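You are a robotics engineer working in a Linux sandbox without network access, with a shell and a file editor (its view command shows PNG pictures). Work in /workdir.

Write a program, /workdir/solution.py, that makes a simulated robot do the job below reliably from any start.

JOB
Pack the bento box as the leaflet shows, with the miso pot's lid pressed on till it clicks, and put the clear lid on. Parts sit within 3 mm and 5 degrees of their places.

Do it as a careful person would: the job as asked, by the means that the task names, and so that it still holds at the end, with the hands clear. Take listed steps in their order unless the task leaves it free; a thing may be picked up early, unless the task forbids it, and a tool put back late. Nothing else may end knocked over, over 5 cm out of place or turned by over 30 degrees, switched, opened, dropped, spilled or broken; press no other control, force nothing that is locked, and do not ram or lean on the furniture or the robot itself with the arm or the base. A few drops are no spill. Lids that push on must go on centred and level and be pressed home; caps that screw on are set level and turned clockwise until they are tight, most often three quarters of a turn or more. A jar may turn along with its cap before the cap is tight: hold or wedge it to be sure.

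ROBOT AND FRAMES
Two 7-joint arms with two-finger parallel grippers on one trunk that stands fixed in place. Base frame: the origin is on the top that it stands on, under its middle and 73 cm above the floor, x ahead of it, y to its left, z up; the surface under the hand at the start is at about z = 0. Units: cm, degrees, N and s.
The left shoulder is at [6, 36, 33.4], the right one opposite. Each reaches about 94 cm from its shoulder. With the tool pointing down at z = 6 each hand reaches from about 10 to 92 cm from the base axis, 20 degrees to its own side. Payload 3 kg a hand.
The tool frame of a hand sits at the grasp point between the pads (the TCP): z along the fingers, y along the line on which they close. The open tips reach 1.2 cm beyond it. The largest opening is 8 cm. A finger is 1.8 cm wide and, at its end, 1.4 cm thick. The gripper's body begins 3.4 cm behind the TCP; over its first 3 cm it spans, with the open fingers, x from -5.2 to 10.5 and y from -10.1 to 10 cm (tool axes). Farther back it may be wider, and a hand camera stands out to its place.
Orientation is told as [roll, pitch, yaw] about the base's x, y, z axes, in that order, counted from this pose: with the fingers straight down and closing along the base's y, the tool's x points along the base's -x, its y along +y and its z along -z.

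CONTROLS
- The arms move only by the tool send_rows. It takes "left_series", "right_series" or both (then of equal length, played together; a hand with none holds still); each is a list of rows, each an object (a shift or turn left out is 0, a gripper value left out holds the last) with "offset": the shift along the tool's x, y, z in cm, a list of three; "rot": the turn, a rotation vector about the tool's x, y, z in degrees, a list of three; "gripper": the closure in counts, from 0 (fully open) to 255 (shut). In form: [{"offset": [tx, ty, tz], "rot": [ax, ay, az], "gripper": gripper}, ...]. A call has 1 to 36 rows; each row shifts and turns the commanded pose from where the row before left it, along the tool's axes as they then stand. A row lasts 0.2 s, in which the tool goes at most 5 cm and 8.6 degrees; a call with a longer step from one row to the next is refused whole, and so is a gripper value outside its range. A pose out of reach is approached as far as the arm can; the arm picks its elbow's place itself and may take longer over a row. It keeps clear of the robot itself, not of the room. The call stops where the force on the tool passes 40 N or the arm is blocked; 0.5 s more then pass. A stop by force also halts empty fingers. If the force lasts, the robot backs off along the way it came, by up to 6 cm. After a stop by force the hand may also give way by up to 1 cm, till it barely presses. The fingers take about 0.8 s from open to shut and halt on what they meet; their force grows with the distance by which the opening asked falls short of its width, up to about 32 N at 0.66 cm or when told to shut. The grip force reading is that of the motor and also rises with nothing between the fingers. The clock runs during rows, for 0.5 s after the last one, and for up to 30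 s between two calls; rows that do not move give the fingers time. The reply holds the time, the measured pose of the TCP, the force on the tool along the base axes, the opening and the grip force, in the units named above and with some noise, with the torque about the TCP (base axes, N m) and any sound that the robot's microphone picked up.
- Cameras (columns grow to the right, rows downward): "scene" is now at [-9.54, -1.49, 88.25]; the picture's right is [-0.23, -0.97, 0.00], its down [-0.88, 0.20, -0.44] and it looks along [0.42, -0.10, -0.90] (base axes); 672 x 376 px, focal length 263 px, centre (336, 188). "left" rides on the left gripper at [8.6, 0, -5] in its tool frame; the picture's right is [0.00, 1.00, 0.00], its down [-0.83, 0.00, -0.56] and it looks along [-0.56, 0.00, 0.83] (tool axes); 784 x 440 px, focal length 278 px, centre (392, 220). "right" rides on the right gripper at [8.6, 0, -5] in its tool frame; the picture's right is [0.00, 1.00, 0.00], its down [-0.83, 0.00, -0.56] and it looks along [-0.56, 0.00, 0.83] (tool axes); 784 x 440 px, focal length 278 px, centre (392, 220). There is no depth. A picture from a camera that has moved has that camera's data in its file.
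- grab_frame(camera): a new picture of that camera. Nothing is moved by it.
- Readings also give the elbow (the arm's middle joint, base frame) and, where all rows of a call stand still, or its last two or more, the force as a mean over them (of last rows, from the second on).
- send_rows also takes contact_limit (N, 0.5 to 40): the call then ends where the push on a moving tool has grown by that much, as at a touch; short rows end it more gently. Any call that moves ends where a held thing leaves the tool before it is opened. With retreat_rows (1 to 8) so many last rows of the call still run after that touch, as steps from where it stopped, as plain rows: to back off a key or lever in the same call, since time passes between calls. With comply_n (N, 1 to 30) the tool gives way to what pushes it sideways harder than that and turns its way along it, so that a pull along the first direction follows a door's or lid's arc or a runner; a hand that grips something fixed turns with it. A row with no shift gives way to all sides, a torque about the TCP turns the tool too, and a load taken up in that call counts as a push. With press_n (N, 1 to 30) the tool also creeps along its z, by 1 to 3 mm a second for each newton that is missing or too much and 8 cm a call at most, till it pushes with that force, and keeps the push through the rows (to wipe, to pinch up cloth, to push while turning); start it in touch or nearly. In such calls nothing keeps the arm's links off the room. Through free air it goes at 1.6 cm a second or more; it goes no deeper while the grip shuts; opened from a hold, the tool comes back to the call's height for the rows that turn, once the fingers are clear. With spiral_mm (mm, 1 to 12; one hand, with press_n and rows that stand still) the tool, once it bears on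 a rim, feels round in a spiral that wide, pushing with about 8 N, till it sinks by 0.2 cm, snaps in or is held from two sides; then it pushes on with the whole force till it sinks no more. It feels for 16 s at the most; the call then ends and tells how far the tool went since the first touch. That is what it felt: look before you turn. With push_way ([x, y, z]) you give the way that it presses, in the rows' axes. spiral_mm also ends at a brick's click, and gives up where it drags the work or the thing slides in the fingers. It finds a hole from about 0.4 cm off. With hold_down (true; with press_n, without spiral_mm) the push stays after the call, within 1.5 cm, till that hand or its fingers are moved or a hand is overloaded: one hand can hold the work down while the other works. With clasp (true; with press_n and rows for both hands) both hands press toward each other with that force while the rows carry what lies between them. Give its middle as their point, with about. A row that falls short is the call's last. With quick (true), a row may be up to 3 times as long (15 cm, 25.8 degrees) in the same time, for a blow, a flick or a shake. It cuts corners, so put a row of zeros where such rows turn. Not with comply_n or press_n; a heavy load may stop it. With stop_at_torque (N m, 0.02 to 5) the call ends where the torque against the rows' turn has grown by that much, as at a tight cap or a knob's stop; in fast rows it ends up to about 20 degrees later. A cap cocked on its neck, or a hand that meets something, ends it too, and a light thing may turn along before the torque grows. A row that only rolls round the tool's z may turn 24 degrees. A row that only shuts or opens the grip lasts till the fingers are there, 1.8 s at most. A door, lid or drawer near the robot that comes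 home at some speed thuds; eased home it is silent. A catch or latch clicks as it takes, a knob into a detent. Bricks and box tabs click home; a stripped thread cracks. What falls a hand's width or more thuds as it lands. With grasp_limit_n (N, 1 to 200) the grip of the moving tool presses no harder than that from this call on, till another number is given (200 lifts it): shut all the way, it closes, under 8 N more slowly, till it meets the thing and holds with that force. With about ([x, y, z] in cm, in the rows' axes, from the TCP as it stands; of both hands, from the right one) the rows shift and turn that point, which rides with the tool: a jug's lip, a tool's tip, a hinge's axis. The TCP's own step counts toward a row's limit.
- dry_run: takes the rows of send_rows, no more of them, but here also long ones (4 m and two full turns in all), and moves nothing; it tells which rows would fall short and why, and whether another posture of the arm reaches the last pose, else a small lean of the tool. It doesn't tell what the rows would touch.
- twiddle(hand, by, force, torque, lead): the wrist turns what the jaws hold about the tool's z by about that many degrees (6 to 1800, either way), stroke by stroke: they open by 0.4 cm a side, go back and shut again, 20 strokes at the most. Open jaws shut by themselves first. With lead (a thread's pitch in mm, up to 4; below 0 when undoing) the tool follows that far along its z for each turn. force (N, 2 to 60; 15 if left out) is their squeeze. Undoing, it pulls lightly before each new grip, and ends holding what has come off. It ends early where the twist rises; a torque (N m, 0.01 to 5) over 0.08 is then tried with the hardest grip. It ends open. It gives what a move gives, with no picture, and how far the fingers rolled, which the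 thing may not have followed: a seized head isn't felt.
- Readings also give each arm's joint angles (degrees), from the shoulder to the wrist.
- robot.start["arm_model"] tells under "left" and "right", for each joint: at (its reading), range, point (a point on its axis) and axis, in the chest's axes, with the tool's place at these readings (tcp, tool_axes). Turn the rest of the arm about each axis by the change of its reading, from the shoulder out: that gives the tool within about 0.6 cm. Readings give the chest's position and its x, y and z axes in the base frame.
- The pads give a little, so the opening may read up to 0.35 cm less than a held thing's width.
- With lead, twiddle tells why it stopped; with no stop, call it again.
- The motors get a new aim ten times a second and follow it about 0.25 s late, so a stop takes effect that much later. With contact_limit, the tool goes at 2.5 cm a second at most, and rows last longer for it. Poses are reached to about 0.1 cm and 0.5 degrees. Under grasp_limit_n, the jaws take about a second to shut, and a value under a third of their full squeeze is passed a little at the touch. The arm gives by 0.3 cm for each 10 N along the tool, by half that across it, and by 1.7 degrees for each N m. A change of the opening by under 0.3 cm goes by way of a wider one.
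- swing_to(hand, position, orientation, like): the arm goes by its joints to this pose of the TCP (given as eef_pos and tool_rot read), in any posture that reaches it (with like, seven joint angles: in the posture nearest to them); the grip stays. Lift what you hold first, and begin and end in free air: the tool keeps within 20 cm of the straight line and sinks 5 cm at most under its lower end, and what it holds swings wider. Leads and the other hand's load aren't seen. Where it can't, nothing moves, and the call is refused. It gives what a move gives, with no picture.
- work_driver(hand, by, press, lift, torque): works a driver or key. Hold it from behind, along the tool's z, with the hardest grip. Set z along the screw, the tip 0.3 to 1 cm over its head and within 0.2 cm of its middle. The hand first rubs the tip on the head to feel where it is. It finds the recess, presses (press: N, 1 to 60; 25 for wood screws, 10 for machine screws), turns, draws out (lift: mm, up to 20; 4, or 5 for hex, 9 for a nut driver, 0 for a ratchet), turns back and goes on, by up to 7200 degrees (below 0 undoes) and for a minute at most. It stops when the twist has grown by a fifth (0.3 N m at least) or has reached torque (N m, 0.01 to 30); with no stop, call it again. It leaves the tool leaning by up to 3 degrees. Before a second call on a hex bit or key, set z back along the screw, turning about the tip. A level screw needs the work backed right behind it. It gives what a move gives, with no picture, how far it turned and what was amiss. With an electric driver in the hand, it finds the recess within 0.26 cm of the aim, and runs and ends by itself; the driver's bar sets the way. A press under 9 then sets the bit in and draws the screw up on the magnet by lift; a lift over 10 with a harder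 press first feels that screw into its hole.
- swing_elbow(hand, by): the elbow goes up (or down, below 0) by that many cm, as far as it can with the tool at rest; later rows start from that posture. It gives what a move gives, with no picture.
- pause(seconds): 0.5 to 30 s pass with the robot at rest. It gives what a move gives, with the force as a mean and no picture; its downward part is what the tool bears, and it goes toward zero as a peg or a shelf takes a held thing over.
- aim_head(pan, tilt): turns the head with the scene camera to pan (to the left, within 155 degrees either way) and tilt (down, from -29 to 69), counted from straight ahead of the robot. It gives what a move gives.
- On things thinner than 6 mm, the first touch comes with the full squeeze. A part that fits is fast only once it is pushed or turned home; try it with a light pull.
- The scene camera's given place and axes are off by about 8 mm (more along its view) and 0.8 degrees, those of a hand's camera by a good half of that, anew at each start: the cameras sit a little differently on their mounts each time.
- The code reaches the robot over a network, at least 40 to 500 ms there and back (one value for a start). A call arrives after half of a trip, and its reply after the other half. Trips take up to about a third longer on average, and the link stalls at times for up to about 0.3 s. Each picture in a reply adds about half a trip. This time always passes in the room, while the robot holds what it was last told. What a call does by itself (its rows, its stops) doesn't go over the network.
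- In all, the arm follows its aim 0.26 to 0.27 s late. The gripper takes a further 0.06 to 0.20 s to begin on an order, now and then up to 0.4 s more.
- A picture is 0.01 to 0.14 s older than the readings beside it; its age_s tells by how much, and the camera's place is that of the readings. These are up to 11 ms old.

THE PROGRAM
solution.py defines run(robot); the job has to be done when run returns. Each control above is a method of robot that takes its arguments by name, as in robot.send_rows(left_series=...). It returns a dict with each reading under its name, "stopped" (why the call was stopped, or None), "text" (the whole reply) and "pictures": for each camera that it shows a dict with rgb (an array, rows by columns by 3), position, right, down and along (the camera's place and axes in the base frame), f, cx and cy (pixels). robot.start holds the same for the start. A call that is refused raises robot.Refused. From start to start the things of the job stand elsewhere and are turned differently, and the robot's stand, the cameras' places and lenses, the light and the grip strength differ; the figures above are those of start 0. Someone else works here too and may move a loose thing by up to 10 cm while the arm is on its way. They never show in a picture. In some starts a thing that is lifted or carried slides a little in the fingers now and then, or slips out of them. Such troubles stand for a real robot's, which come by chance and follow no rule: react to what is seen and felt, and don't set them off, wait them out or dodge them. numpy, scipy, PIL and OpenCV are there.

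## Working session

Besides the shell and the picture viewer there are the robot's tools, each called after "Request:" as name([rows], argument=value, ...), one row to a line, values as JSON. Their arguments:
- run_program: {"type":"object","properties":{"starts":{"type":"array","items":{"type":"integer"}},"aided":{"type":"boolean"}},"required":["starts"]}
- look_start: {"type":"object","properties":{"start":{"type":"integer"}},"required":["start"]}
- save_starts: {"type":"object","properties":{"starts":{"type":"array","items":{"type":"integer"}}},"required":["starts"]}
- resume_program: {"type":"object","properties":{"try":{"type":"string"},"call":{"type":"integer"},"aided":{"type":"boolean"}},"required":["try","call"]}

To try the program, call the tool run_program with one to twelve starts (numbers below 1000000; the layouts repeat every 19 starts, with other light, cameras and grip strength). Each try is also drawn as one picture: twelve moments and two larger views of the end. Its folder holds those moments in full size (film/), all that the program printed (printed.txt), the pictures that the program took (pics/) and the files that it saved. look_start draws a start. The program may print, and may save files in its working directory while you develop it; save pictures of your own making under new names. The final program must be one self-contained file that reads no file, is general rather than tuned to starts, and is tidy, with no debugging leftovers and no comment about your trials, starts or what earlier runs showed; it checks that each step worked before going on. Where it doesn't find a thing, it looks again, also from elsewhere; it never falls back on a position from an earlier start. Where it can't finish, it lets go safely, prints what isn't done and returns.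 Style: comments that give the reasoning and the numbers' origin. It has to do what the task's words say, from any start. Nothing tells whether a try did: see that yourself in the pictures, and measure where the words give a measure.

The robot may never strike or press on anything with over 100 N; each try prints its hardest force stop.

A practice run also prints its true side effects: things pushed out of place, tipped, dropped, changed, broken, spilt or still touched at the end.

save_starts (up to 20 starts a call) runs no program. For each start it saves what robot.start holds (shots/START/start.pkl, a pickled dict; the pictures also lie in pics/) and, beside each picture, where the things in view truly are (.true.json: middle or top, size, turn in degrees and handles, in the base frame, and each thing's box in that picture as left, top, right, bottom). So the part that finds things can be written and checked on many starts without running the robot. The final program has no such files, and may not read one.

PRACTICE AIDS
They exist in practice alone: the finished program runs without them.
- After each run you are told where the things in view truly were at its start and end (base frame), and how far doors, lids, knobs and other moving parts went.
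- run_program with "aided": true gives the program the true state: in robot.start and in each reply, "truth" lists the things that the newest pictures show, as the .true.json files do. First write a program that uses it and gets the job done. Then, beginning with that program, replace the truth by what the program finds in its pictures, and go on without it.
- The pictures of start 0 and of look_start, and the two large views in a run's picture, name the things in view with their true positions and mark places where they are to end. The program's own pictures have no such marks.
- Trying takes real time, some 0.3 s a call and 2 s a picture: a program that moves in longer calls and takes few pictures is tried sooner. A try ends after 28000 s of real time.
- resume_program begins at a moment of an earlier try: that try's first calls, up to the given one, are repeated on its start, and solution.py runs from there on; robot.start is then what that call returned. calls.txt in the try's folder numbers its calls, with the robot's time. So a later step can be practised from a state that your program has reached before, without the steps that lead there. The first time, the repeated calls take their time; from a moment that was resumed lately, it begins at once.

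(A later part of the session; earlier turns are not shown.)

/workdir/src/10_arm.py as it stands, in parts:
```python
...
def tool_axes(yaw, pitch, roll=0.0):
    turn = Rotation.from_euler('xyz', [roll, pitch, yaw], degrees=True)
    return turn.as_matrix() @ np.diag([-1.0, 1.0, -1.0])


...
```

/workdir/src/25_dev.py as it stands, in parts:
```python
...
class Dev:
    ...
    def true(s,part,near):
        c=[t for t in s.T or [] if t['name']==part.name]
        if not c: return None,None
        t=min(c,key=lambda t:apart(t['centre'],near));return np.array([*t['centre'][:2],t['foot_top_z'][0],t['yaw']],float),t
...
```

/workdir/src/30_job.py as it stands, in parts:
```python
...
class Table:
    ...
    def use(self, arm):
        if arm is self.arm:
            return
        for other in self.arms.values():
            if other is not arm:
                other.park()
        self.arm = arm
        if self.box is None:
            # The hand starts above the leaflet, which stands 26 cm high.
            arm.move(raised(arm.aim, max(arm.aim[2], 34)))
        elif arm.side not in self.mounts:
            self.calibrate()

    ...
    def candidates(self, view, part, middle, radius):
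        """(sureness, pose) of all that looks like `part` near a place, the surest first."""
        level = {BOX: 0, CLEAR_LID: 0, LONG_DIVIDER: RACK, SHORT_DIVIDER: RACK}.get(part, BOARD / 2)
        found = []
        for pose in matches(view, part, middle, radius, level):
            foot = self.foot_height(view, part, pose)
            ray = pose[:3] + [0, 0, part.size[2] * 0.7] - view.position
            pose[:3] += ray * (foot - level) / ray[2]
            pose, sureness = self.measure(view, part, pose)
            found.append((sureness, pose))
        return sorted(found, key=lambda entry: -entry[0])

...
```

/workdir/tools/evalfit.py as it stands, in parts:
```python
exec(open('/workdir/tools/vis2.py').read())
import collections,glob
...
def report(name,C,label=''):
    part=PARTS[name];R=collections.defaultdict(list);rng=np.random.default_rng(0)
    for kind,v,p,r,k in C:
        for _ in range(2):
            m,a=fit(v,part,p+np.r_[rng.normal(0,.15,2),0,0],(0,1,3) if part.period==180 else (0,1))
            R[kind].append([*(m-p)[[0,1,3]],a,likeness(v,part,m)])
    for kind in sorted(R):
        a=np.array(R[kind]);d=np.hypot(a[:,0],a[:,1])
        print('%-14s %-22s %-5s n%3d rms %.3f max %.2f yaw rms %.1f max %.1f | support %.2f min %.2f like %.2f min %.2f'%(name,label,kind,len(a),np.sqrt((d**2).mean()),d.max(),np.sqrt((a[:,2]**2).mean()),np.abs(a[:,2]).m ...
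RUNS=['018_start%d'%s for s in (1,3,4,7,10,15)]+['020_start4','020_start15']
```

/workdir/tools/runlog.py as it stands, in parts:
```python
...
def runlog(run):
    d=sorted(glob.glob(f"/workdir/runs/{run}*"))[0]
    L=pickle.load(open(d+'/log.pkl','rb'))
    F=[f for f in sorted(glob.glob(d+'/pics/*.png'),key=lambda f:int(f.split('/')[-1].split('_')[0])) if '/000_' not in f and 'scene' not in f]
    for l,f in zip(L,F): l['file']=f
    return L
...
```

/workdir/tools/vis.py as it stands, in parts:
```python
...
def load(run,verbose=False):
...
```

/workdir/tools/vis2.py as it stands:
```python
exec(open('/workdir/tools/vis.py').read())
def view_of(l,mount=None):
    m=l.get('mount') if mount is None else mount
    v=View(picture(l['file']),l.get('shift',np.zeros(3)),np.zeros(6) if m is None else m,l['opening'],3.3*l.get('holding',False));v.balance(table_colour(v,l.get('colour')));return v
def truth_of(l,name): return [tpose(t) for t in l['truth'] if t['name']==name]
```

```bash
cd /workdir; cat > /tmp/c19.py <<'E'
exec(open('/workdir/tools/vis2.py').read())
import glob,os,json
for d in sorted(glob.glob('/workdir/runs/02[34]_*')):
    try: L=runlog(os.path.basename(d))
    except Exception as e: print(d,e);continue
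    for side in ('right','left'):
        for sel in ('cal','all'):
            S=[l for l in L if l['side']==side]
            if sel=='cal': S=[l for l in S if l['tag']=='calibrate'][:5]
            if len(S)<5: continue
            A=[];b=[]
            for l in S:
                j=json.load(open(l['file'].replace('.png','.json')));at=l['at']
                A.append(np.c_[tool_axes(*at[3:]),np.eye(3)]);b.append(np.array(j['position'])-at[:3])
            A=np.vstack(A);b=np.concatenate(b);x=np.linalg.lstsq(A,b,rcond=None)[0]
            print(os.path.basename(d),side,sel,len(S),x,'rms %.3f'%np.std(A@x-b),'used',-S[0]['shift'])
E
python3 /tmp/c19.py
```

```text
023_start0 right cal 5 [ 8.61  0.01 -4.98  0.12 -0.09  0.05] rms 0.026 used [ 0.1  -0.08  0.02]
023_start0 right all 14 [ 8.62  0.02 -5.01  0.12 -0.1   0.04] rms 0.025 used [ 0.1  -0.08  0.02]
023_start0 left cal 5 [ 8.62 -0.02 -4.99  0.14  0.06 -0.01] rms 0.019 used [ 0.13  0.03 -0.05]
023_start0 left all 55 [ 8.62 -0.   -5.03  0.12  0.04 -0.03] rms 0.025 used [ 0.13  0.03 -0.05]
023_start13 right cal 5 [ 8.64  0.02 -5.08  0.09  0.06 -0.03] rms 0.022 used [ 0.1   0.08 -0.04]
023_start13 right all 10 [ 8.64  0.01 -5.06  0.09  0.07 -0.03] rms 0.023 used [ 0.1   0.08 -0.04]
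023_start13 left cal 5 [ 8.63  0.   -5.05 -0.02  0.11 -0.05] rms 0.011 used [-0.    0.11 -0.03]
023_start13 left all 38 [ 8.62  0.   -5.05 -0.02  0.1  -0.04] rms 0.021 used [-0.    0.11 -0.03]
023_start17 right cal 5 [ 8.63  0.02 -5.07  0.01  0.1  -0.02] rms 0.017 used [ 0.01  0.1  -0.  ]
023_start17 right all 22 [ 8.63  0.02 -5.06  0.    0.09 -0.02] rms 0.022 used [ 0.01  0.1  -0.  ]
023_start17 left cal 5 [ 8.61  0.   -5.04 -0.09  0.06 -0.02] rms 0.011 used [-0.07  0.02 -0.05]
023_start17 left all 38 [ 8.63  0.01 -5.08 -0.1   0.05 -0.07] rms 0.023 used [-0.07  0.02 -0.05]
023_start3 right cal 5 [ 8.6   0.01 -5.04 -0.07 -0.11  0.03] rms 0.020 used [-0.1  -0.11  0.01]
023_start3 right all 40 [ 8.61 -0.   -5.05 -0.07 -0.11 -0.  ] rms 0.025 used [-0.1  -0.11  0.01]
023_start7 right cal 5 [ 8.62 -0.   -5.07 -0.06  0.16 -0.01] rms 0.014 used [-0.04  0.13 -0.  ]
023_start7 right all 32 [ 8.62 -0.01 -5.05 -0.06  0.15  0.01] rms 0.018 used [-0.04  0.13 -0.  ]
023_start7 left cal 5 [ 8.62  0.01 -5.03 -0.13  0.03 -0.05] rms 0.013 used [-0.16  0.03 -0.01]
023_start7 left all 40 [ 8.62 -0.01 -5.04 -0.13  0.02 -0.04] rms 0.019 used [-0.16  0.03 -0.01]
023_start9 right cal 5 [ 8.6   0.03 -5.07 -0.14 -0.04 -0.02] rms 0.024 used [-0.11 -0.04 -0.02]
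023_start9 right all 10 [ 8.6   0.02 -5.01 -0.13 -0.04  0.05] rms 0.029 used [-0.11 -0.04 -0.02]
023_start9 left cal 5 [ 8.62 -0.01 -5.03 -0.03 -0.11 -0.02] rms 0.023 used [-0.04 -0.1  -0.05]
023_start9 left all 49 [ 8.63  0.   -5.05 -0.04 -0.12 -0.05] rms 0.023 used [-0.04 -0.1  -0.05]
024_start10 right cal 5 [ 8.61  0.01 -5.03 -0.1  -0.01  0.02] rms 0.016 used [-0.12 -0.   -0.01]
024_start10 right all 95 [ 8.62 -0.   -5.05 -0.11 -0.   -0.01] rms 0.021 used [-0.12 -0.   -0.01]
024_start10 left cal 5 [ 8.62  0.01 -5.06 -0.04 -0.07 -0.04] rms 0.019 used [-0.03 -0.08 -0.02]
024_start10 left all 21 [ 8.61  0.   -5.05 -0.04 -0.08 -0.03] rms 0.019 used [-0.03 -0.08 -0.02]
024_start11 right cal 5 [ 8.62  0.01 -5.08 -0.03 -0.14 -0.01] rms 0.018 used [-0.03 -0.13 -0.02]
024_start11 right all 71 [ 8.63  0.   -5.05 -0.02 -0.12 -0.01] rms 0.028 used [-0.03 -0.13 -0.02]
024_start11 left cal 5 [ 8.59 -0.   -4.98  0.08 -0.06  0.03] rms 0.026 used [ 0.11 -0.09 -0.03]
024_start11 left all 42 [ 8.63  0.01 -5.09  0.08 -0.07 -0.1 ] rms 0.031 used [ 0.11 -0.09 -0.03]
024_start12 right cal 5 [ 8.61 -0.01 -5.    0.12 -0.07  0.06] rms 0.009 used [ 0.14 -0.08  0.  ]
024_start12 right all 84 [ 8.62 -0.   -5.06  0.1  -0.07 -0.01] rms 0.024 used [ 0.14 -0.08  0.  ]
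024_start13 right cal 5 [ 8.62  0.   -5.04  0.09  0.05  0.01] rms 0.027 used [ 0.1   0.08 -0.04]
024_start13 right all 75 [ 8.62 -0.   -5.06  0.09  0.07 -0.01] rms 0.030 used [ 0.1   0.08 -0.04]
024_start13 left cal 5 [ 8.58  0.01 -4.97 -0.01  0.12  0.04] rms 0.034 used [-0.    0.11 -0.03]
024_start13 left all 53 [ 8.62  0.   -5.05 -0.02  0.11 -0.05] rms 0.027 used [-0.    0.11 -0.03]
024_start14 right cal 5 [ 8.62  0.01 -5.02  0.09 -0.01  0.03] rms 0.018 used [ 0.1   0.01 -0.  ]
024_start14 right all 69 [ 8.62 -0.   -5.05  0.09 -0.01 -0.  ] rms 0.020 used [ 0.1   0.01 -0.  ]
024_start14 left cal 5 [ 8.61 -0.02 -5.02  0.06  0.08 -0.02] rms 0.012 used [ 0.06  0.07 -0.03]
024_start14 left all 63 [ 8.62  0.   -5.06  0.06  0.07 -0.05] rms 0.019 used [ 0.06  0.07 -0.03]
024_start16 right cal 5 [ 8.61 -0.01 -5.03  0.08  0.06  0.01] rms 0.020 used [ 0.09  0.05 -0.  ]
024_start16 right all 70 [ 8.62 -0.   -5.05  0.08  0.06 -0.  ] rms 0.026 used [ 0.09  0.05 -0.  ]
024_start16 left cal 5 [ 8.6  -0.01 -4.99 -0.    0.11  0.03] rms 0.022 used [-0.03  0.08 -0.05]
024_start16 left all 51 [ 8.63  0.01 -5.08 -0.02  0.09 -0.07] rms 0.028 used [-0.03  0.08 -0.05]
024_start18 right cal 5 [ 8.62  0.01 -5.07  0.12  0.   -0.02] rms 0.022 used [ 0.15 -0.02 -0.  ]
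024_start18 right all 75 [ 8.61  0.   -5.05  0.13 -0.01 -0.01] rms 0.026 used [ 0.15 -0.02 -0.  ]
024_start18 left cal 5 [ 8.31 -0.01 -4.6   0.06  0.1  -0.03] rms 0.019 used [ 0.33  0.08 -0.48]
024_start18 left all 18 [ 8.32 -0.   -4.62  0.05  0.1  -0.06] rms 0.023 used [ 0.33  0.08 -0.48]
024_start7 right cal 5 [ 8.61  0.01 -5.07 -0.07  0.14 -0.03] rms 0.013 used [-0.04  0.13 -0.  ]
024_start7 right all 65 [ 8.63 -0.   -5.05 -0.05  0.14 -0.01] rms 0.020 used [-0.04  0.13 -0.  ]
024_start7 left cal 5 [ 8.62  0.02 -5.06 -0.13  0.03 -0.07] rms 0.017 used [-0.16  0.03 -0.01]
024_start7 left all 57 [ 8.62  0.   -5.08 -0.13  0.03 -0.08] rms 0.022 used [-0.16  0.03 -0.01]
```

Request:
save_starts(starts=[19,20,21,22,23,24,25,26,27,28,29,30,31,32,33,34,35,36,37,38])

```text
shots/19: start.pkl, pics/000_scene.true.json, pics/000_right.true.json, pics/000_left.true.json
shots/20: start.pkl, pics/000_scene.true.json, pics/000_right.true.json, pics/000_left.true.json
shots/21: start.pkl, pics/000_scene.true.json, pics/000_right.true.json, pics/000_left.true.json
shots/22: start.pkl, pics/000_scene.true.json, pics/000_right.true.json, pics/000_left.true.json
shots/23: start.pkl, pics/000_scene.true.json, pics/000_right.true.json, pics/000_left.true.json
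shots/24: start.pkl, pics/000_scene.true.json, pics/000_right.true.json, pics/000_left.true.json
shots/25: start.pkl, pics/000_scene.true.json, pics/000_right.true.json, pics/000_left.true.json
shots/26: start.pkl, pics/000_scene.true.json, pics/000_right.true.json, pics/000_left.true.json
shots/27: start.pkl, pics/000_scene.true.json, pics/000_right.true.json, pics/000_left.true.json
shots/28: start.pkl, pics/000_scene.true.json, pics/000_right.true.json, pics/000_left.true.json
shots/29: start.pkl, pics/000_scene.true.json, pics/000_right.true.json, pics/000_left.true.json
shots/30: start.pkl, pics/000_scene.true.json, pics/000_right.true.json, pics/000_left.true.json
shots/31: start.pkl, pics/000_scene.true.json, pics/000_right.true.json, pics/000_left.true.json
shots/32: start.pkl, pics/000_scene.true.json, pics/000_right.true.json, pics/000_left.true.json
shots/33: start.pkl, pics/000_scene.true.json, pics/000_right.true.json, pics/000_left.true.json
shots/34: start.pkl, pics/000_scene.true.json, pics/000_right.true.json, pics/000_left.true.json
shots/35: start.pkl, pics/000_scene.true.json, pics/000_right.true.json, pics/000_left.true.json
shots/36: start.pkl, pics/000_scene.true.json, pics/000_right.true.json, pics/000_left.true.json
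shots/37: start.pkl, pics/000_scene.true.json, pics/000_right.true.json, pics/000_left.true.json
shots/38: start.pkl, pics/000_scene.true.json, pics/000_right.true.json, pics/000_left.true.json
```

```bash
cd /workdir; cat > /tmp/c20.py <<'E'
exec(open('/workdir/tools/vis2.py').read())
import pickle,os
for s in sorted(map(int,os.listdir('shots'))):
    st=pickle.load(open(f'shots/{s}/start.pkl','rb'));o=[]
    for side in ('right','left'):
        p=st['pictures'][side];r,pi,y=st[side+'_tool_rot'];ax=tool_axes(y,pi,r)
        o.append('%s tcp %s m %s tilt %.1f f %.0f'%(side[0],np.array(st[side+'_eef_pos']).round(0),(np.array(p['position'])-st[side+'_eef_pos'])@ax,np.degrees(np.arcsin(-(np.array(p['along'])@ax)[0])),p['f']))
    print(s,*o,st['chest position'])
print(st.keys());print({k:v for k,v in p.items() if k!='rgb'})
E
python3 /tmp/c20.py
```

```text
0 r tcp [ 55. -22.  35.] m [ 8.52 -0.08 -5.07] tilt 34.2 f 278 l tcp [55. 30. 35.] m [ 8.49  0.03 -5.  ] tilt 34.2 f 278 [-0.0, -0.01, 33.39]
1 r tcp [ 66. -20.  33.] m [ 8.66 -0.13 -5.02] tilt 34.1 f 278 l tcp [55. 35. 25.] m [ 8.56 -0.08 -4.98] tilt 34.1 f 278 [-0.0, -0.0, 33.38]
2 r tcp [ 52. -14.  35.] m [ 8.7   0.12 -5.05] tilt 34.3 f 278 l tcp [58. 36. 34.] m [ 8.73 -0.02 -5.  ] tilt 34.3 f 278 [-0.01, -0.01, 33.42]
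3 r tcp [ 60. -14.  31.] m [ 8.72 -0.11 -5.06] tilt 34.2 f 278 l tcp [52. 32. 30.] m [ 8.57 -0.11 -4.97] tilt 34.2 f 278 [-0.01, 0.0, 33.4]
4 r tcp [55. -7. 31.] m [ 8.56 -0.09 -5.05] tilt 34.2 f 278 l tcp [54. 42. 26.] m [ 8.53 -0.03 -4.98] tilt 34.2 f 278 [0.02, -0.01, 33.4]
5 r tcp [ 67. -19.  30.] m [ 8.61 -0.12 -5.04] tilt 34.1 f 278 l tcp [55. 39. 24.] m [ 8.5  -0.06 -4.99] tilt 34.1 f 278 [0.01, 0.02, 33.4]
6 r tcp [ 58. -14.  27.] m [ 8.68  0.13 -5.05] tilt 34.2 f 278 l tcp [48. 35. 33.] m [ 8.77  0.02 -4.99] tilt 34.2 f 278 [-0.02, 0.01, 33.41]
7 r tcp [ 67. -20.  32.] m [ 8.66  0.13 -5.05] tilt 34.2 f 278 l tcp [54. 40. 25.] m [ 8.78  0.03 -5.04] tilt 34.2 f 278 [-0.01, 0.03, 33.42]
8 r tcp [ 56. -13.  28.] m [ 8.59 -0.15 -5.04] tilt 34.3 f 278 l tcp [53. 40. 33.] m [ 8.52 -0.03 -5.04] tilt 34.3 f 278 [-0.01, -0.02, 33.41]
9 r tcp [ 63. -13.  28.] m [ 8.73 -0.04 -5.03] tilt 34.2 f 278 l tcp [50. 28. 29.] m [ 8.66 -0.1  -5.  ] tilt 34.2 f 278 [-0.0, 0.0, 33.39]
10 r tcp [55.  9. 32.] m [ 8.74  0.   -5.04] tilt 34.3 f 278 l tcp [32. 45. 33.] m [ 8.65 -0.08 -5.03] tilt 34.3 f 278 [-0.01, -0.0, 33.39]
11 r tcp [ 54. -15.  28.] m [ 8.65 -0.13 -5.03] tilt 34.2 f 278 l tcp [52. 28. 35.] m [ 8.51 -0.09 -5.02] tilt 34.2 f 278 [-0.0, -0.01, 33.39]
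12 r tcp [ 50. -13.  35.] m [ 8.48 -0.08 -5.05] tilt 34.2 f 278 l tcp [48. 27. 32.] m [ 8.5   0.04 -5.02] tilt 34.2 f 278 [-0.01, -0.01, 33.39]
13 r tcp [ 66. -11.  29.] m [ 8.52  0.08 -5.01] tilt 34.3 f 278 l tcp [50. 45. 33.] m [ 8.62  0.11 -5.02] tilt 34.3 f 278 [0.0, -0.01, 33.39]
14 r tcp [62. -9. 28.] m [ 8.52  0.01 -5.05] tilt 34.2 f 278 l tcp [47. 28. 33.] m [ 8.56  0.07 -5.02] tilt 34.2 f 278 [-0.01, 0.01, 33.41]
15 r tcp [ 60. -14.  31.] m [ 8.67  0.08 -5.04] tilt 34.1 f 278 l tcp [53. 34. 33.] m [ 8.72  0.   -4.99] tilt 34.1 f 278 [0.02, -0.01, 33.41]
16 r tcp [ 59. -13.  25.] m [ 8.53  0.05 -5.05] tilt 34.2 f 278 l tcp [51. 43. 28.] m [ 8.65  0.08 -5.  ] tilt 34.2 f 278 [0.0, -0.01, 33.39]
17 r tcp [ 52. -28.  28.] m [ 8.61  0.1  -5.05] tilt 34.2 f 278 l tcp [63. 24. 34.] m [ 8.69  0.02 -5.  ] tilt 34.2 f 278 [0.0, 0.01, 33.4]
18 r tcp [ 54. -18.  29.] m [ 8.47 -0.02 -5.05] tilt 34.2 f 278 l tcp [58. 29. 31.] m [ 8.29  0.08 -4.57] tilt 34.1 f 278 [-0.0, -0.0, 33.39]
19 r tcp [ 59. -25.  33.] m [ 8.64  0.17 -5.02] tilt 34.3 f 278 l tcp [57. 28. 33.] m [ 8.73  0.01 -4.99] tilt 34.3 f 278 [-0.01, -0.0, 33.4]
20 r tcp [48. -6. 25.] m [ 8.53 -0.08 -5.03] tilt 34.3 f 278 l tcp [57. 32. 29.] m [ 8.55  0.05 -5.01] tilt 34.3 f 278 [-0.0, 0.0, 33.39]
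21 r tcp [ 66. -22.  33.] m [ 8.52  0.07 -5.04] tilt 34.2 f 278 l tcp [46. 31. 35.] m [ 8.62  0.1  -5.02] tilt 34.2 f 278 [-0.01, 0.0, 33.41]
22 r tcp [ 63. -15.  35.] m [ 8.58  0.15 -5.03] tilt 34.2 f 278 l tcp [46. 28. 34.] m [ 8.72  0.12 -4.99] tilt 34.2 f 278 [-0.0, 0.01, 33.4]
23 r tcp [ 58. -14.  35.] m [ 8.51 -0.03 -5.03] tilt 34.2 f 278 l tcp [52. 36. 32.] m [ 8.54  0.07 -4.99] tilt 34.2 f 278 [-0.01, -0.01, 33.42]
24 r tcp [56. -8. 34.] m [ 8.49 -0.06 -5.04] tilt 34.2 f 278 l tcp [53. 31. 32.] m [ 8.5   0.07 -5.03] tilt 34.1 f 278 [-0.0, -0.01, 33.4]
25 r tcp [ 64. -16.  30.] m [ 8.5  -0.07 -5.05] tilt 34.2 f 278 l tcp [47. 33. 32.] m [ 8.53  0.05 -5.01] tilt 34.2 f 278 [0.0, -0.01, 33.4]
26 r tcp [ 63. -13.  27.] m [ 8.58  0.18 -4.96] tilt 34.2 f 278 l tcp [58. 34. 25.] m [ 8.74  0.09 -5.  ] tilt 34.2 f 278 [0.01, -0.01, 33.4]
27 r tcp [ 58. -12.  34.] m [ 8.7   0.09 -5.03] tilt 34.1 f 278 l tcp [52. 32. 30.] m [ 8.74 -0.02 -5.01] tilt 34.1 f 278 [-0.01, 0.01, 33.44]
28 r tcp [ 63. -13.  24.] m [ 8.56  0.11 -5.04] tilt 34.2 f 278 l tcp [50. 30. 33.] m [ 8.68  0.1  -5.01] tilt 34.2 f 278 [0.0, 0.0, 33.41]
29 r tcp [48.  3. 31.] m [ 8.61  0.15 -5.  ] tilt 34.2 f 278 l tcp [49. 49. 30.] m [ 8.71  0.06 -4.99] tilt 34.2 f 278 [-0.0, -0.0, 33.39]
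30 r tcp [ 66. -14.  30.] m [ 8.46 -0.03 -5.01] tilt 34.3 f 278 l tcp [51. 30. 25.] m [ 8.52  0.07 -5.02] tilt 34.2 f 278 [0.02, 0.01, 33.4]
31 r tcp [58. -9. 35.] m [ 8.58 -0.14 -5.04] tilt 34.1 f 278 l tcp [52. 37. 35.] m [ 8.52 -0.01 -5.02] tilt 34.1 f 278 [-0.01, -0.01, 33.4]
32 r tcp [ 50. -12.  34.] m [ 8.57  0.08 -5.05] tilt 34.1 f 278 l tcp [49. 42. 33.] m [ 8.67  0.07 -4.99] tilt 34.1 f 278 [0.01, -0.0, 33.4]
33 r tcp [ 60. -15.  35.] m [ 8.6   0.12 -5.07] tilt 34.1 f 278 l tcp [58. 39. 35.] m [ 8.72  0.08 -5.02] tilt 34.1 f 278 [-0.0, 0.01, 33.41]
34 r tcp [ 61. -13.  29.] m [ 8.5   0.08 -5.06] tilt 34.2 f 278 l tcp [57. 33. 33.] m [ 8.66  0.14 -5.01] tilt 34.2 f 278 [-0.0, 0.0, 33.4]
35 r tcp [52. -9. 26.] m [ 8.7  -0.1  -5.06] tilt 34.2 f 278 l tcp [54. 40. 29.] m [ 8.57 -0.12 -5.02] tilt 34.2 f 278 [0.01, -0.0, 33.42]
36 r tcp [ 47. -26.  33.] m [ 8.57 -0.08 -5.04] tilt 34.3 f 278 l tcp [49. 15. 25.] m [ 8.54  0.03 -4.99] tilt 34.3 f 278 [-0.0, -0.0, 33.4]
37 r tcp [ 55. -12.  32.] m [ 8.71  0.04 -5.02] tilt 34.2 f 278 l tcp [61. 32. 25.] m [ 8.68 -0.05 -4.98] tilt 34.2 f 278 [0.01, -0.01, 33.4]
38 r tcp [ 66. -21.  29.] m [ 8.69 -0.12 -5.04] tilt 34.2 f 278 l tcp [50. 28. 29.] m [ 8.56 -0.12 -5.  ] tilt 34.2 f 278 [0.01, 0.0, 33.41]
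dict_keys(['stopped', 'text', 'clock', 'left_eef_pos', 'left_tool_rot', 'left_wrist_force', 'left_torque', 'left_opening', 'left_gripper_force', 'left_joint angles', 'left_elbow', 'right_eef_pos', 'right_tool_rot', 'right_wrist_force', 'right_torque', 'right_opening', 'right_gripper_force', 'right_joint angles', 'right_elbow', 'chest position', 'chest axes', 'head pan, tilt', 'pictures', 'arm_model'])
{'position': array([41.17, 27.7 , 34.3 ]), 'right': array([-0.,  1.,  0.]), 'down': array([0.83, 0.  , 0.56]), 'along': array([ 0.56,  0.  , -0.83]), 'f': 278.5, 'cx': 392.0, 'cy': 220.0, 'age_s': 0.034}
```

```bash
cd /workdir; for s in 7 10 11 12 13 14 16 18; do echo == $s; grep -E "RESULT (meat|cherry|green|orange)|PINCH|NUDGE (green|orange)|pinched|REVIEW" runs/024_start$s/notes.txt | cut -c1-140; done; python3 - <<'E'
import json
for s in (0,5):
  for t in json.load(open(f'/workdir/shots/{s}/pics/000_scene.true.json')) if isinstance(json.load(open(f'/workdir/shots/{s}/pics/000_scene.true.json')),list) else json.load(open(f'/workdir/shots/{s}/pics/000_scene.true.json'))['things']:
    if t['name'] in('meatball','cherry tomato','green side cup'): print(t)
E
```

```text
== 7
RESULT orange side cup [-0.06 -0.14] 0.15 0.0 true [ 0.01 -0.08  0.    0.  ] tilt 0 top 2.6
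RESULT green side cup [ 0.09 -0.01] 0.09 0.0 true [ 0.   -0.06  0.    0.  ] tilt 0 top 2.6
RESULT meatball [-0.17 -0.07] 0.18 0.0 true [ 0.01 -0.08  0.    0.  ] tilt 0 top 3.7
   PINCH meatball [0.14 0.  ]
   pinched 2.90 [ 0.02 -0.04 -0.05  0.    0.    0.  ]
RESULT meatball [ 0.05 -0.07] 0.13 0.0 true [ 0.22 -0.08  0.    0.  ] tilt 0 top 3.7
RESULT cherry tomato [0.03 0.03] 0.07 0.0 true [-0.01  0.04  0.    0.  ] tilt 0 top 3.5
REVIEW
RESULT green side cup [ 0.06 -0.08] 0.10 0.0 true [-0.   -0.06  0.    0.  ] tilt 0 top 2.6
RESULT orange side cup [-0.08 -0.18] 0.20 0.0 true [-0.05 -0.25  0.    0.  ] tilt 0 top 2.6
   NUDGE orange side cup [0.08 0.18] 0.0
RESULT orange side cup [ 0.08 -0.09] 0.12 0.0 true [ 0.12 -0.17  0.    0.  ] tilt 0 top 2.6
RESULT cherry tomato [-0.05  0.03] 0.16 0.0 true [-0.01  0.04  0.    0.  ] tilt 0 top 3.5
RESULT meatball [0.26 0.02] 0.26 0.0 true [ 0.29 -0.02  0.    0.  ] tilt 0 top 3.7
   PINCH meatball [-0.22 -0.07]
   pinched 2.90 [-0.01 -0.05 -0.06  0.    0.    0.  ]
RESULT meatball [0.04 0.06] 0.15 0.0 true [0.1  0.03 0.   0.  ] tilt 0 top 3.7
== 10
RESULT orange side cup [ 0.03 -0.09] 0.09 0.0 true [ 0.02 -0.11  0.    0.  ] tilt 0 top 2.6
RESULT green side cup [-0.01 -0.06] 0.06 0.0 true [-0.02 -0.03  0.    0.  ] tilt 0 top 2.6
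RESULT meatball [0.05 0.06] 0.15 0.0 true [ 0.06  0.07 -0.8   0.  ] tilt 26 top 4.4
RESULT cherry tomato [0.02 0.05] 0.11 0.0 true [0.   0.07 0.   0.  ] tilt 0 top 3.5
REVIEW
RESULT green side cup [-0.02 -0.  ] 0.02 0.0 true [-0.01 -0.03  0.    0.  ] tilt 0 top 2.6
RESULT orange side cup [ 0.06 -0.13] 0.14 0.0 true [ 0.03 -0.13  0.    0.  ] tilt 0 top 2.6
RESULT cherry tomato [0.02 0.07] 0.08 0.0 true [0.   0.07 0.   0.  ] tilt 0 top 3.5
RESULT meatball [0.05 0.05] 0.18 0.0 true [ 0.06  0.08 -0.8   0.  ] tilt 26 top 4.4
== 11
RESULT orange side cup [-0.09 -0.02] 0.09 0.0 true [-0.15  0.04  0.    0.  ] tilt 0 top 2.6
RESULT green side cup [-0.09 -0.01] 0.09 0.0 true [-0.06 -0.03  0.    0.  ] tilt 0 top 2.6
RESULT meatball [-0.09 -0.01] 0.09 0.0 true [-0.02 -0.01  0.    0.  ] tilt 0 top 3.7
RESULT cherry tomato [-0.09 -0.03] 0.10 0.0 true [-0.16 -0.05  0.    0.  ] tilt 0 top 3.5
REVIEW
RESULT green side cup [-0.07  0.02] 0.07 0.0 true [-0.09  0.08  0.    0.  ] tilt 0 top 2.6
RESULT orange side cup [-0.05 -0.03] 0.06 0.0 true [-0.12 -0.01  0.    0.  ] tilt 0 top 2.6
RESULT cherry tomato [-0.1  -0.02] 0.10 0.0 true [-0.19  0.06  0.    0.  ] tilt 0 top 3.5
RESULT meatball [-0.07  0.05] 0.09 0.0 true [-0.04  0.11  0.    0.  ] tilt 0 top 3.7
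== 12
RESULT orange side cup [-0.11 -0.04] 0.11 0.0 true [-0.13 -0.06  0.    0.  ] tilt 0 top 2.6
RESULT green side cup [-0.02 -0.06] 0.06 0.0 true [-0.03 -0.05  0.    0.  ] tilt 0 top 2.6
RESULT meatball [-0.3  -0.38] 0.49 0.0 true [-0.25 -0.46 -0.6   0.  ] tilt 22 top 4.3
   PINCH meatball [0.24 0.37]
   pinched 2.84 [ 0.    0.04 -0.05  0.    0.    0.  ]
RESULT meatball [-0.01 -0.13] 0.13 0.0 true [-0.03 -0.18 -0.8   0.  ] tilt 26 top 4.4
== 13
RESULT orange side cup [-0.07 -0.02] 0.07 0.0 true [-0.02 -0.03  0.    0.  ] tilt 0 top 2.6
RESULT green side cup [ 0.02 -0.12] 0.12 0.0 true [ 0.05 -0.13  0.    0.  ] tilt 0 top 2.6
RESULT meatball [-0.14 -0.55] 0.57 0.0 true [-0.17 -0.68 -0.8   0.  ] tilt 26 top 4.4
   PINCH meatball [0.1  0.54]
   pinched 2.78 [-0.02  0.02  0.    0.    0.    0.  ]
RESULT meatball [-0.07 -0.09] 0.11 0.0 true [-0.1  -0.17 -0.8   0.  ] tilt 26 top 4.4
RESULT cherry tomato [0.07 0.01] 0.14 0.0 true [ 0.07 -0.03  0.    0.  ] tilt 0 top 3.5
REVIEW
RESULT green side cup [-0.02 -0.11] 0.11 0.0 true [ 0.05 -0.13  0.    0.  ] tilt 0 top 2.6
RESULT orange side cup [-0.12 -0.25] 0.28 0.0 true [-0.12 -0.27  0.    0.  ] tilt 0 top 2.6
   NUDGE orange side cup [0.12 0.25] 0.0
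RESULT orange side cup [-0.05 -0.06] 0.08 0.0 true [ 0.01 -0.08  0.    0.  ] tilt 0 top 2.6
RESULT cherry tomato [ 0.07 -0.01] 0.13 0.0 true [ 0.07 -0.03  0.    0.  ] tilt 0 top 3.5
RESULT meatball [0.02 0.02] 0.10 0.0 true [ 0.01 -0.09 -0.8   0.  ] tilt 26 top 4.4
== 14
RESULT orange side cup [-0.03  0.04] 0.05 0.0 true [-0.03  0.    0.    0.  ] tilt 0 top 2.6
RESULT green side cup [0.03 0.1 ] 0.11 0.0 true [ 0.05 -0.02  0.    0.  ] tilt 0 top 2.6
RESULT meatball [-0.27 -0.09] 0.29 0.0 true [-0.22 -0.12 -0.4   0.  ] tilt 10 top 4.1
   PINCH meatball [0.26 0.11]
   pinched 2.63 [-0.06  0.02  0.05  0.   -0.2  -0.2 ]
RESULT meatball [-0.08  0.13] 0.16 0.0 true [ 0.01  0.04 -0.4   0.  ] tilt 10 top 4.1
RESULT cherry tomato [-0.09  0.19] 0.21 0.0 true [-0.04  0.1   0.    0.  ] tilt 0 top 3.5
   PINCH cherry tomato [ 0.11 -0.14]
   pinched 2.56 [ 0.05 -0.03  0.02  0.    0.    0.  ]
RESULT cherry tomato [-0.08  0.22] 0.23 0.0 true [0.09 0.17 0.   0.  ] tilt 0 top 3.5
   PINCH cherry tomato [ 0.09 -0.17]
   pinched 2.58 [-0.02 -0.03  0.02  0.    0.    0.  ]
RESULT cherry tomato [0.12 0.03] 0.12 0.0 true [0.16 0.07 0.   0.  ] tilt 0 top 3.5
REVIEW
RESULT green side cup [-0.12  0.21] 0.24 0.0 true [-0.07  0.23  0.    0.  ] tilt 0 top 2.6
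   NUDGE green side cup [ 0.12 -0.21] 0.0
RESULT green side cup [ 0.   -0.05] 0.05 0.0 true [0.01 0.01 0.   0.  ] tilt 0 top 2.6
RESULT orange side cup [0.12 0.2 ] 0.24 0.0 true [0.08 0.21 0.   0.  ] tilt 0 top 2.6
   NUDGE orange side cup [-0.12 -0.2 ] 0.0
RESULT orange side cup [-0.03 -0.06] 0.06 0.0 true [-0.04  0.02  0.    0.  ] tilt 0 top 2.6
RESULT cherry tomato [ 0.15 -0.23] 0.27 0.0 true [ 0.09 -0.2   0.    0.  ] tilt 0 top 3.5
   PINCH cherry tomato [-0.15  0.2 ]
   pinched 2.53 [ 0.04 -0.01 -0.02  0.    0.    0.  ]
RESULT cherry tomato [-0.11  0.08] 0.18 0.0 true [-0.08  0.02  0.    0.  ] tilt 0 top 3.5
RESULT meatball [-0.17 -0.12] 0.21 0.0 true [-0.26 -0.04 -0.4   0.  ] tilt 10 top 4.1
   PINCH meatball [0.16 0.09]
   pinched 2.79 [ 0.04 -0.04 -0.1   0.    0.1   0.  ]
RESULT meatball [ 0.04 -0.01] 0.08 0.0 true [-0.05  0.03 -0.4   0.  ] tilt 10 top 4.1
== 16
RESULT orange side cup [-0.14 -0.08] 0.16 0.0 true [-0.09 -0.12  0.    0.  ] tilt 0 top 2.6
RESULT green side cup [-0.11 -0.04] 0.12 0.0 true [-0.1   0.04  0.    0.  ] tilt 0 top 2.6
RESULT meatball [-0.12 -0.01] 0.12 0.0 true [-0.08 -0.03  0.    0.  ] tilt 0 top 3.7
RESULT cherry tomato [-0.17 -0.12] 0.20 0.0 true [-0.2  -0.05  0.    0.  ] tilt 0 top 3.5
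   PINCH cherry tomato [0.11 0.1 ]
   pinched 1.96 [-0.17  0.16  0.18 -0.1  -0.1  -0.2 ]
RESULT cherry tomato [-0.08 -0.29] 0.30 0.0 true [-0.11 -0.16  0.    0.  ] tilt 0 top 3.5
   PINCH cherry tomato [0.02 0.27]
   pinched 2.69 [ 0.01  0.03 -0.02  0.    0.    0.  ]
RESULT cherry tomato [-0.18  0.03] 0.18 0.0 true [-0.18  0.14  0.    0.  ] tilt 0 top 3.5
REVIEW
RESULT green side cup [-0.14  0.15] 0.20 0.0 true [-0.11  0.15  0.    0.  ] tilt 0 top 2.6
   NUDGE green side cup [ 0.14 -0.15] 0.0
RESULT green side cup [ 0.   -0.01] 0.01 0.0 true [-0.02 -0.05  0.    0.  ] tilt 0 top 2.6
RESULT orange side cup [-0.08  0.11] 0.14 0.0 true [-0.09  0.11  0.    0.  ] tilt 0 top 2.6
RESULT cherry tomato [-0.   -0.14] 0.14 0.0 true [-0.03 -0.15  0.    0.  ] tilt 0 top 3.5
RESULT meatball [-0.01 -0.04] 0.17 0.0 true [-0.01 -0.09  0.    0.  ] tilt 0 top 3.7
== 18
RESULT orange side cup [-0.14 -0.05] 0.15 0.0 true [-0.1  -0.15  0.    0.  ] tilt 0 top 2.6
RESULT green side cup [-0.11 -0.12] 0.16 0.0 true [-0.19 -0.1   0.    0.  ] tilt 0 top 2.6
RESULT meatball [-0.32 -0.07] 0.33 0.0 true [-0.29 -0.16 -0.4   0.  ] tilt 10 top 4.1
   PINCH meatball [0.25 0.05]
   pinched 2.79 [-0.   -0.02  0.09  0.    0.1   0.  ]
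RESULT meatball [0.15 0.07] 0.32 0.0 true [0.12 0.02 0.   0.  ] tilt 0 top 3.7
   PINCH meatball [-0.22 -0.1 ]
   pinched 2.97 [0.03 0.03 0.03 0.   0.   0.  ]
RESULT meatball [-0.13 -0.03] 0.13 0.0 true [-0.08 -0.08  0.    0.  ] tilt 0 top 3.7
RESULT cherry tomato [-0.15 -0.15] 0.21 0.0 true [-0.19 -0.1   0.    0.  ] tilt 0 top 3.5
   PINCH cherry tomato [0.09 0.09]
   pinched 2.62 [-0.03 -0.04  0.06  0.    0.    0.  ]
RESULT cherry tomato [-0.04 -0.13] 0.14 0.0 true [-0.09 -0.11  0.    0.  ] tilt 0 top 3.5
{'name': 'cherry tomato', 'centre': [13.8, 23.6, 2.1], 'size': [2.9, 2.9, 2.6], 'yaw': -84.0, 'tilt': 0, 'foot_top_z': [0.8, 3.4], 'box': [239, 249, 248, 258]}
{'name': 'meatball', 'centre': [21.0, 24.4, 2.2], 'size': [3.1, 3.1, 2.8], 'yaw': -84.0, 'tilt': 0, 'foot_top_z': [0.8, 3.6], 'box': [234, 229, 244, 238]}
{'name': 'green side cup', 'centre': [41.4, 9.5, 1.0], 'size': [4.8, 4.7, 2.1], 'yaw': -74.0, 'tilt': 0, 'foot_top_z': [0.0, 2.1], 'box': [270, 167, 283, 180]}
{'name': 'cherry tomato', 'centre': [17.9, 31.3, 2.1], 'size': [2.9, 2.9, 2.6], 'yaw': -83.0, 'tilt': 0, 'foot_top_z': [0.8, 3.4], 'box': [202, 255, 213, 265]}
{'name': 'meatball', 'centre': [25.2, 32.1, 2.2], 'size': [3.1, 3.1, 2.8], 'yaw': -83.0, 'tilt': 0, 'foot_top_z': [0.8, 3.6], 'box': [198, 234, 209, 243]}
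{'name': 'green side cup', 'centre': [43.9, 8.4, 1.0], 'size': [4.8, 4.7, 2.1], 'yaw': -115.0, 'tilt': 0, 'foot_top_z': [0.0, 2.1], 'box': [263, 167, 277, 180]}
```

```bash
cd /workdir; for s in 7 10 11 12 13 14 16 18; do echo == $s; awk '/BRING meatball/{f=1} f&&/see|shut|carried|down|RESULT/{print} /RESULT meatball/{f=0}' runs/024_start$s/notes.txt | cut -c1-140; done
```

```text
== 7
   see meatball [ 35.1   31.15   0.8  -90.  ] 1.00 err [0.   0.05 0.   0.  ]
   shut [-0.08 -0.03 -0.09  0.    0.2   0.1 ] 2.92
   carried 2.92 slide [-0.1   0.03 -0.01  0.  ] tilt 1
   down [ 0.04  0.01  0.56 -0.24 -0.3   0.1 ]
   see meatball [ 32.95 -12.61   0.9  -94.04] 0.73 err [0.05 0.09 0.   0.  ]
RESULT meatball [-0.17 -0.07] 0.18 0.0 true [ 0.01 -0.08  0.    0.  ] tilt 0 top 3.7
== 10
   see meatball [ 27.52  41.69   0.8  -90.  ] 1.00 err [0.12 0.09 0.   0.  ]
   shut [-0.02 -0.07 -0.05  0.2   0.1   0.2 ] 2.93
   down [ 0.04 -0.03  0.08  0.    0.2   0.2 ]
   see meatball [ 42.8   22.11   0.   -90.  ] 1.00 err [-0.    0.11  0.8   0.  ] tilt 27
   shut [ 0.01 -0.02 -0.03  0.1   0.    0.2 ] 2.93
   carried 2.93 slide [-0.02 -0.05 -0.84  0.  ] tilt 26
   down [ 0.04 -0.04  0.56  0.25  0.   -0.2 ]
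   see meatball [35.18 -2.17  0.9   8.41] 0.61 err [-0.02  0.03  0.8   0.  ] tilt 26
RESULT meatball [0.05 0.06] 0.15 0.0 true [ 0.06  0.07 -0.8   0.  ] tilt 26 top 4.4
== 11
   see meatball [ 27.6   30.42   0.8  -90.  ] 1.00 err [0.   0.02 0.   0.  ]
   shut [-0.02  0.01  0.03  0.   -0.1   0.  ] 2.95
   carried 2.95 slide [-0.07 -0.07 -0.02  0.  ] tilt 0
   down [0.03 0.   0.48 0.09 0.   0.4 ]
   see meatball [ 30.76 -13.5    0.9  -82.62] 0.77 err [-0.04  0.1   0.    0.  ]
RESULT meatball [-0.09 -0.01] 0.09 0.0 true [-0.02 -0.01  0.    0.  ] tilt 0 top 3.7
== 12
   see meatball [ 24.06  28.17   0.8  -90.  ] 0.97 err [ 0.06 -0.03  0.    0.  ]
   shut [ 0.02 -0.01 -0.06  0.    0.3   0.  ] 3.05
   carried 3.04 slide [0.09 0.05 0.04 0.  ] tilt 0
   down [-0.02  0.05  0.52 -0.21 -0.4  -0.2 ]
   see meatball [  35.05  -12.9     0.9  -115.41] 0.64 err [0.05 0.   0.6  0.  ] tilt 22
RESULT meatball [-0.3  -0.38] 0.49 0.0 true [-0.25 -0.46 -0.6   0.  ] tilt 22 top 4.3
== 13
   see meatball [ 26.16  33.43   0.8  -90.  ] 0.97 err [0.16 0.03 0.   0.  ]
   shut [ 0.06 -0.12  0.   -0.1   0.    0.  ] 3.02
   carried 3.02 slide [ 0.06  0.03 -0.1   0.  ] tilt 2
   down [-0.03  0.04  0.56 -0.06  0.3  -0.1 ]
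   see meatball [  31.39  -11.81    0.9  -126.82] 0.53 err [ 0.09 -0.11  0.8   0.  ] tilt 26
RESULT meatball [-0.14 -0.55] 0.57 0.0 true [-0.17 -0.68 -0.8   0.  ] tilt 26 top 4.4
== 14
   see meatball [ 27.25  33.43   0.8  -90.  ] 0.99 err [ 0.05 -0.07  0.    0.  ]
   shut [-0.02 -0.01 -0.1   0.    0.2   0.3 ] 2.97
   carried 2.97 slide [ 0.07  0.04 -0.06  0.  ] tilt 1
   down [ 0.01 -0.03  0.55 -0.05 -0.1  -0.1 ]
   see meatball [  31.6   -10.98    0.9  -112.13] 0.73 err [0.1  0.02 0.4  0.  ] tilt 10
RESULT meatball [-0.27 -0.09] 0.29 0.0 true [-0.22 -0.12 -0.4   0.  ] tilt 10 top 4.1
== 16
   see meatball [ 32.51  32.62   0.8  -90.  ] 0.96 err [ 0.01 -0.08  0.    0.  ]
   shut [ 0.04 -0.05 -0.05 -0.3  -0.1   0.3 ] 2.97
   carried 2.97 slide [0.08 0.12 0.03 0.  ] tilt 1
   down [-0.01 -0.02  0.49  0.04  0.1   0.1 ]
   see meatball [ 35.42 -11.38   0.9  -85.02] 0.65 err [0.02 0.02 0.   0.  ]
RESULT meatball [-0.12 -0.01] 0.12 0.0 true [-0.08 -0.03  0.    0.  ] tilt 0 top 3.7
== 18
   see meatball [ 25.22  29.4    0.8  -90.  ] 1.00 err [0.02 0.   0.   0.  ]
   shut [ 0.02 -0.    0.02 -0.2   0.   -0.5 ] 3.05
   carried 3.05 slide [-0.01  0.1   0.05  0.  ] tilt 0
   down [-0.01 -0.    0.62  0.14  0.   -0.2 ]
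   see meatball [  33.13  -12.45    0.9  -116.13] 0.76 err [0.03 0.05 0.4  0.  ] tilt 10
RESULT meatball [-0.32 -0.07] 0.33 0.0 true [-0.29 -0.16 -0.4   0.  ] tilt 10 top 4.1
```

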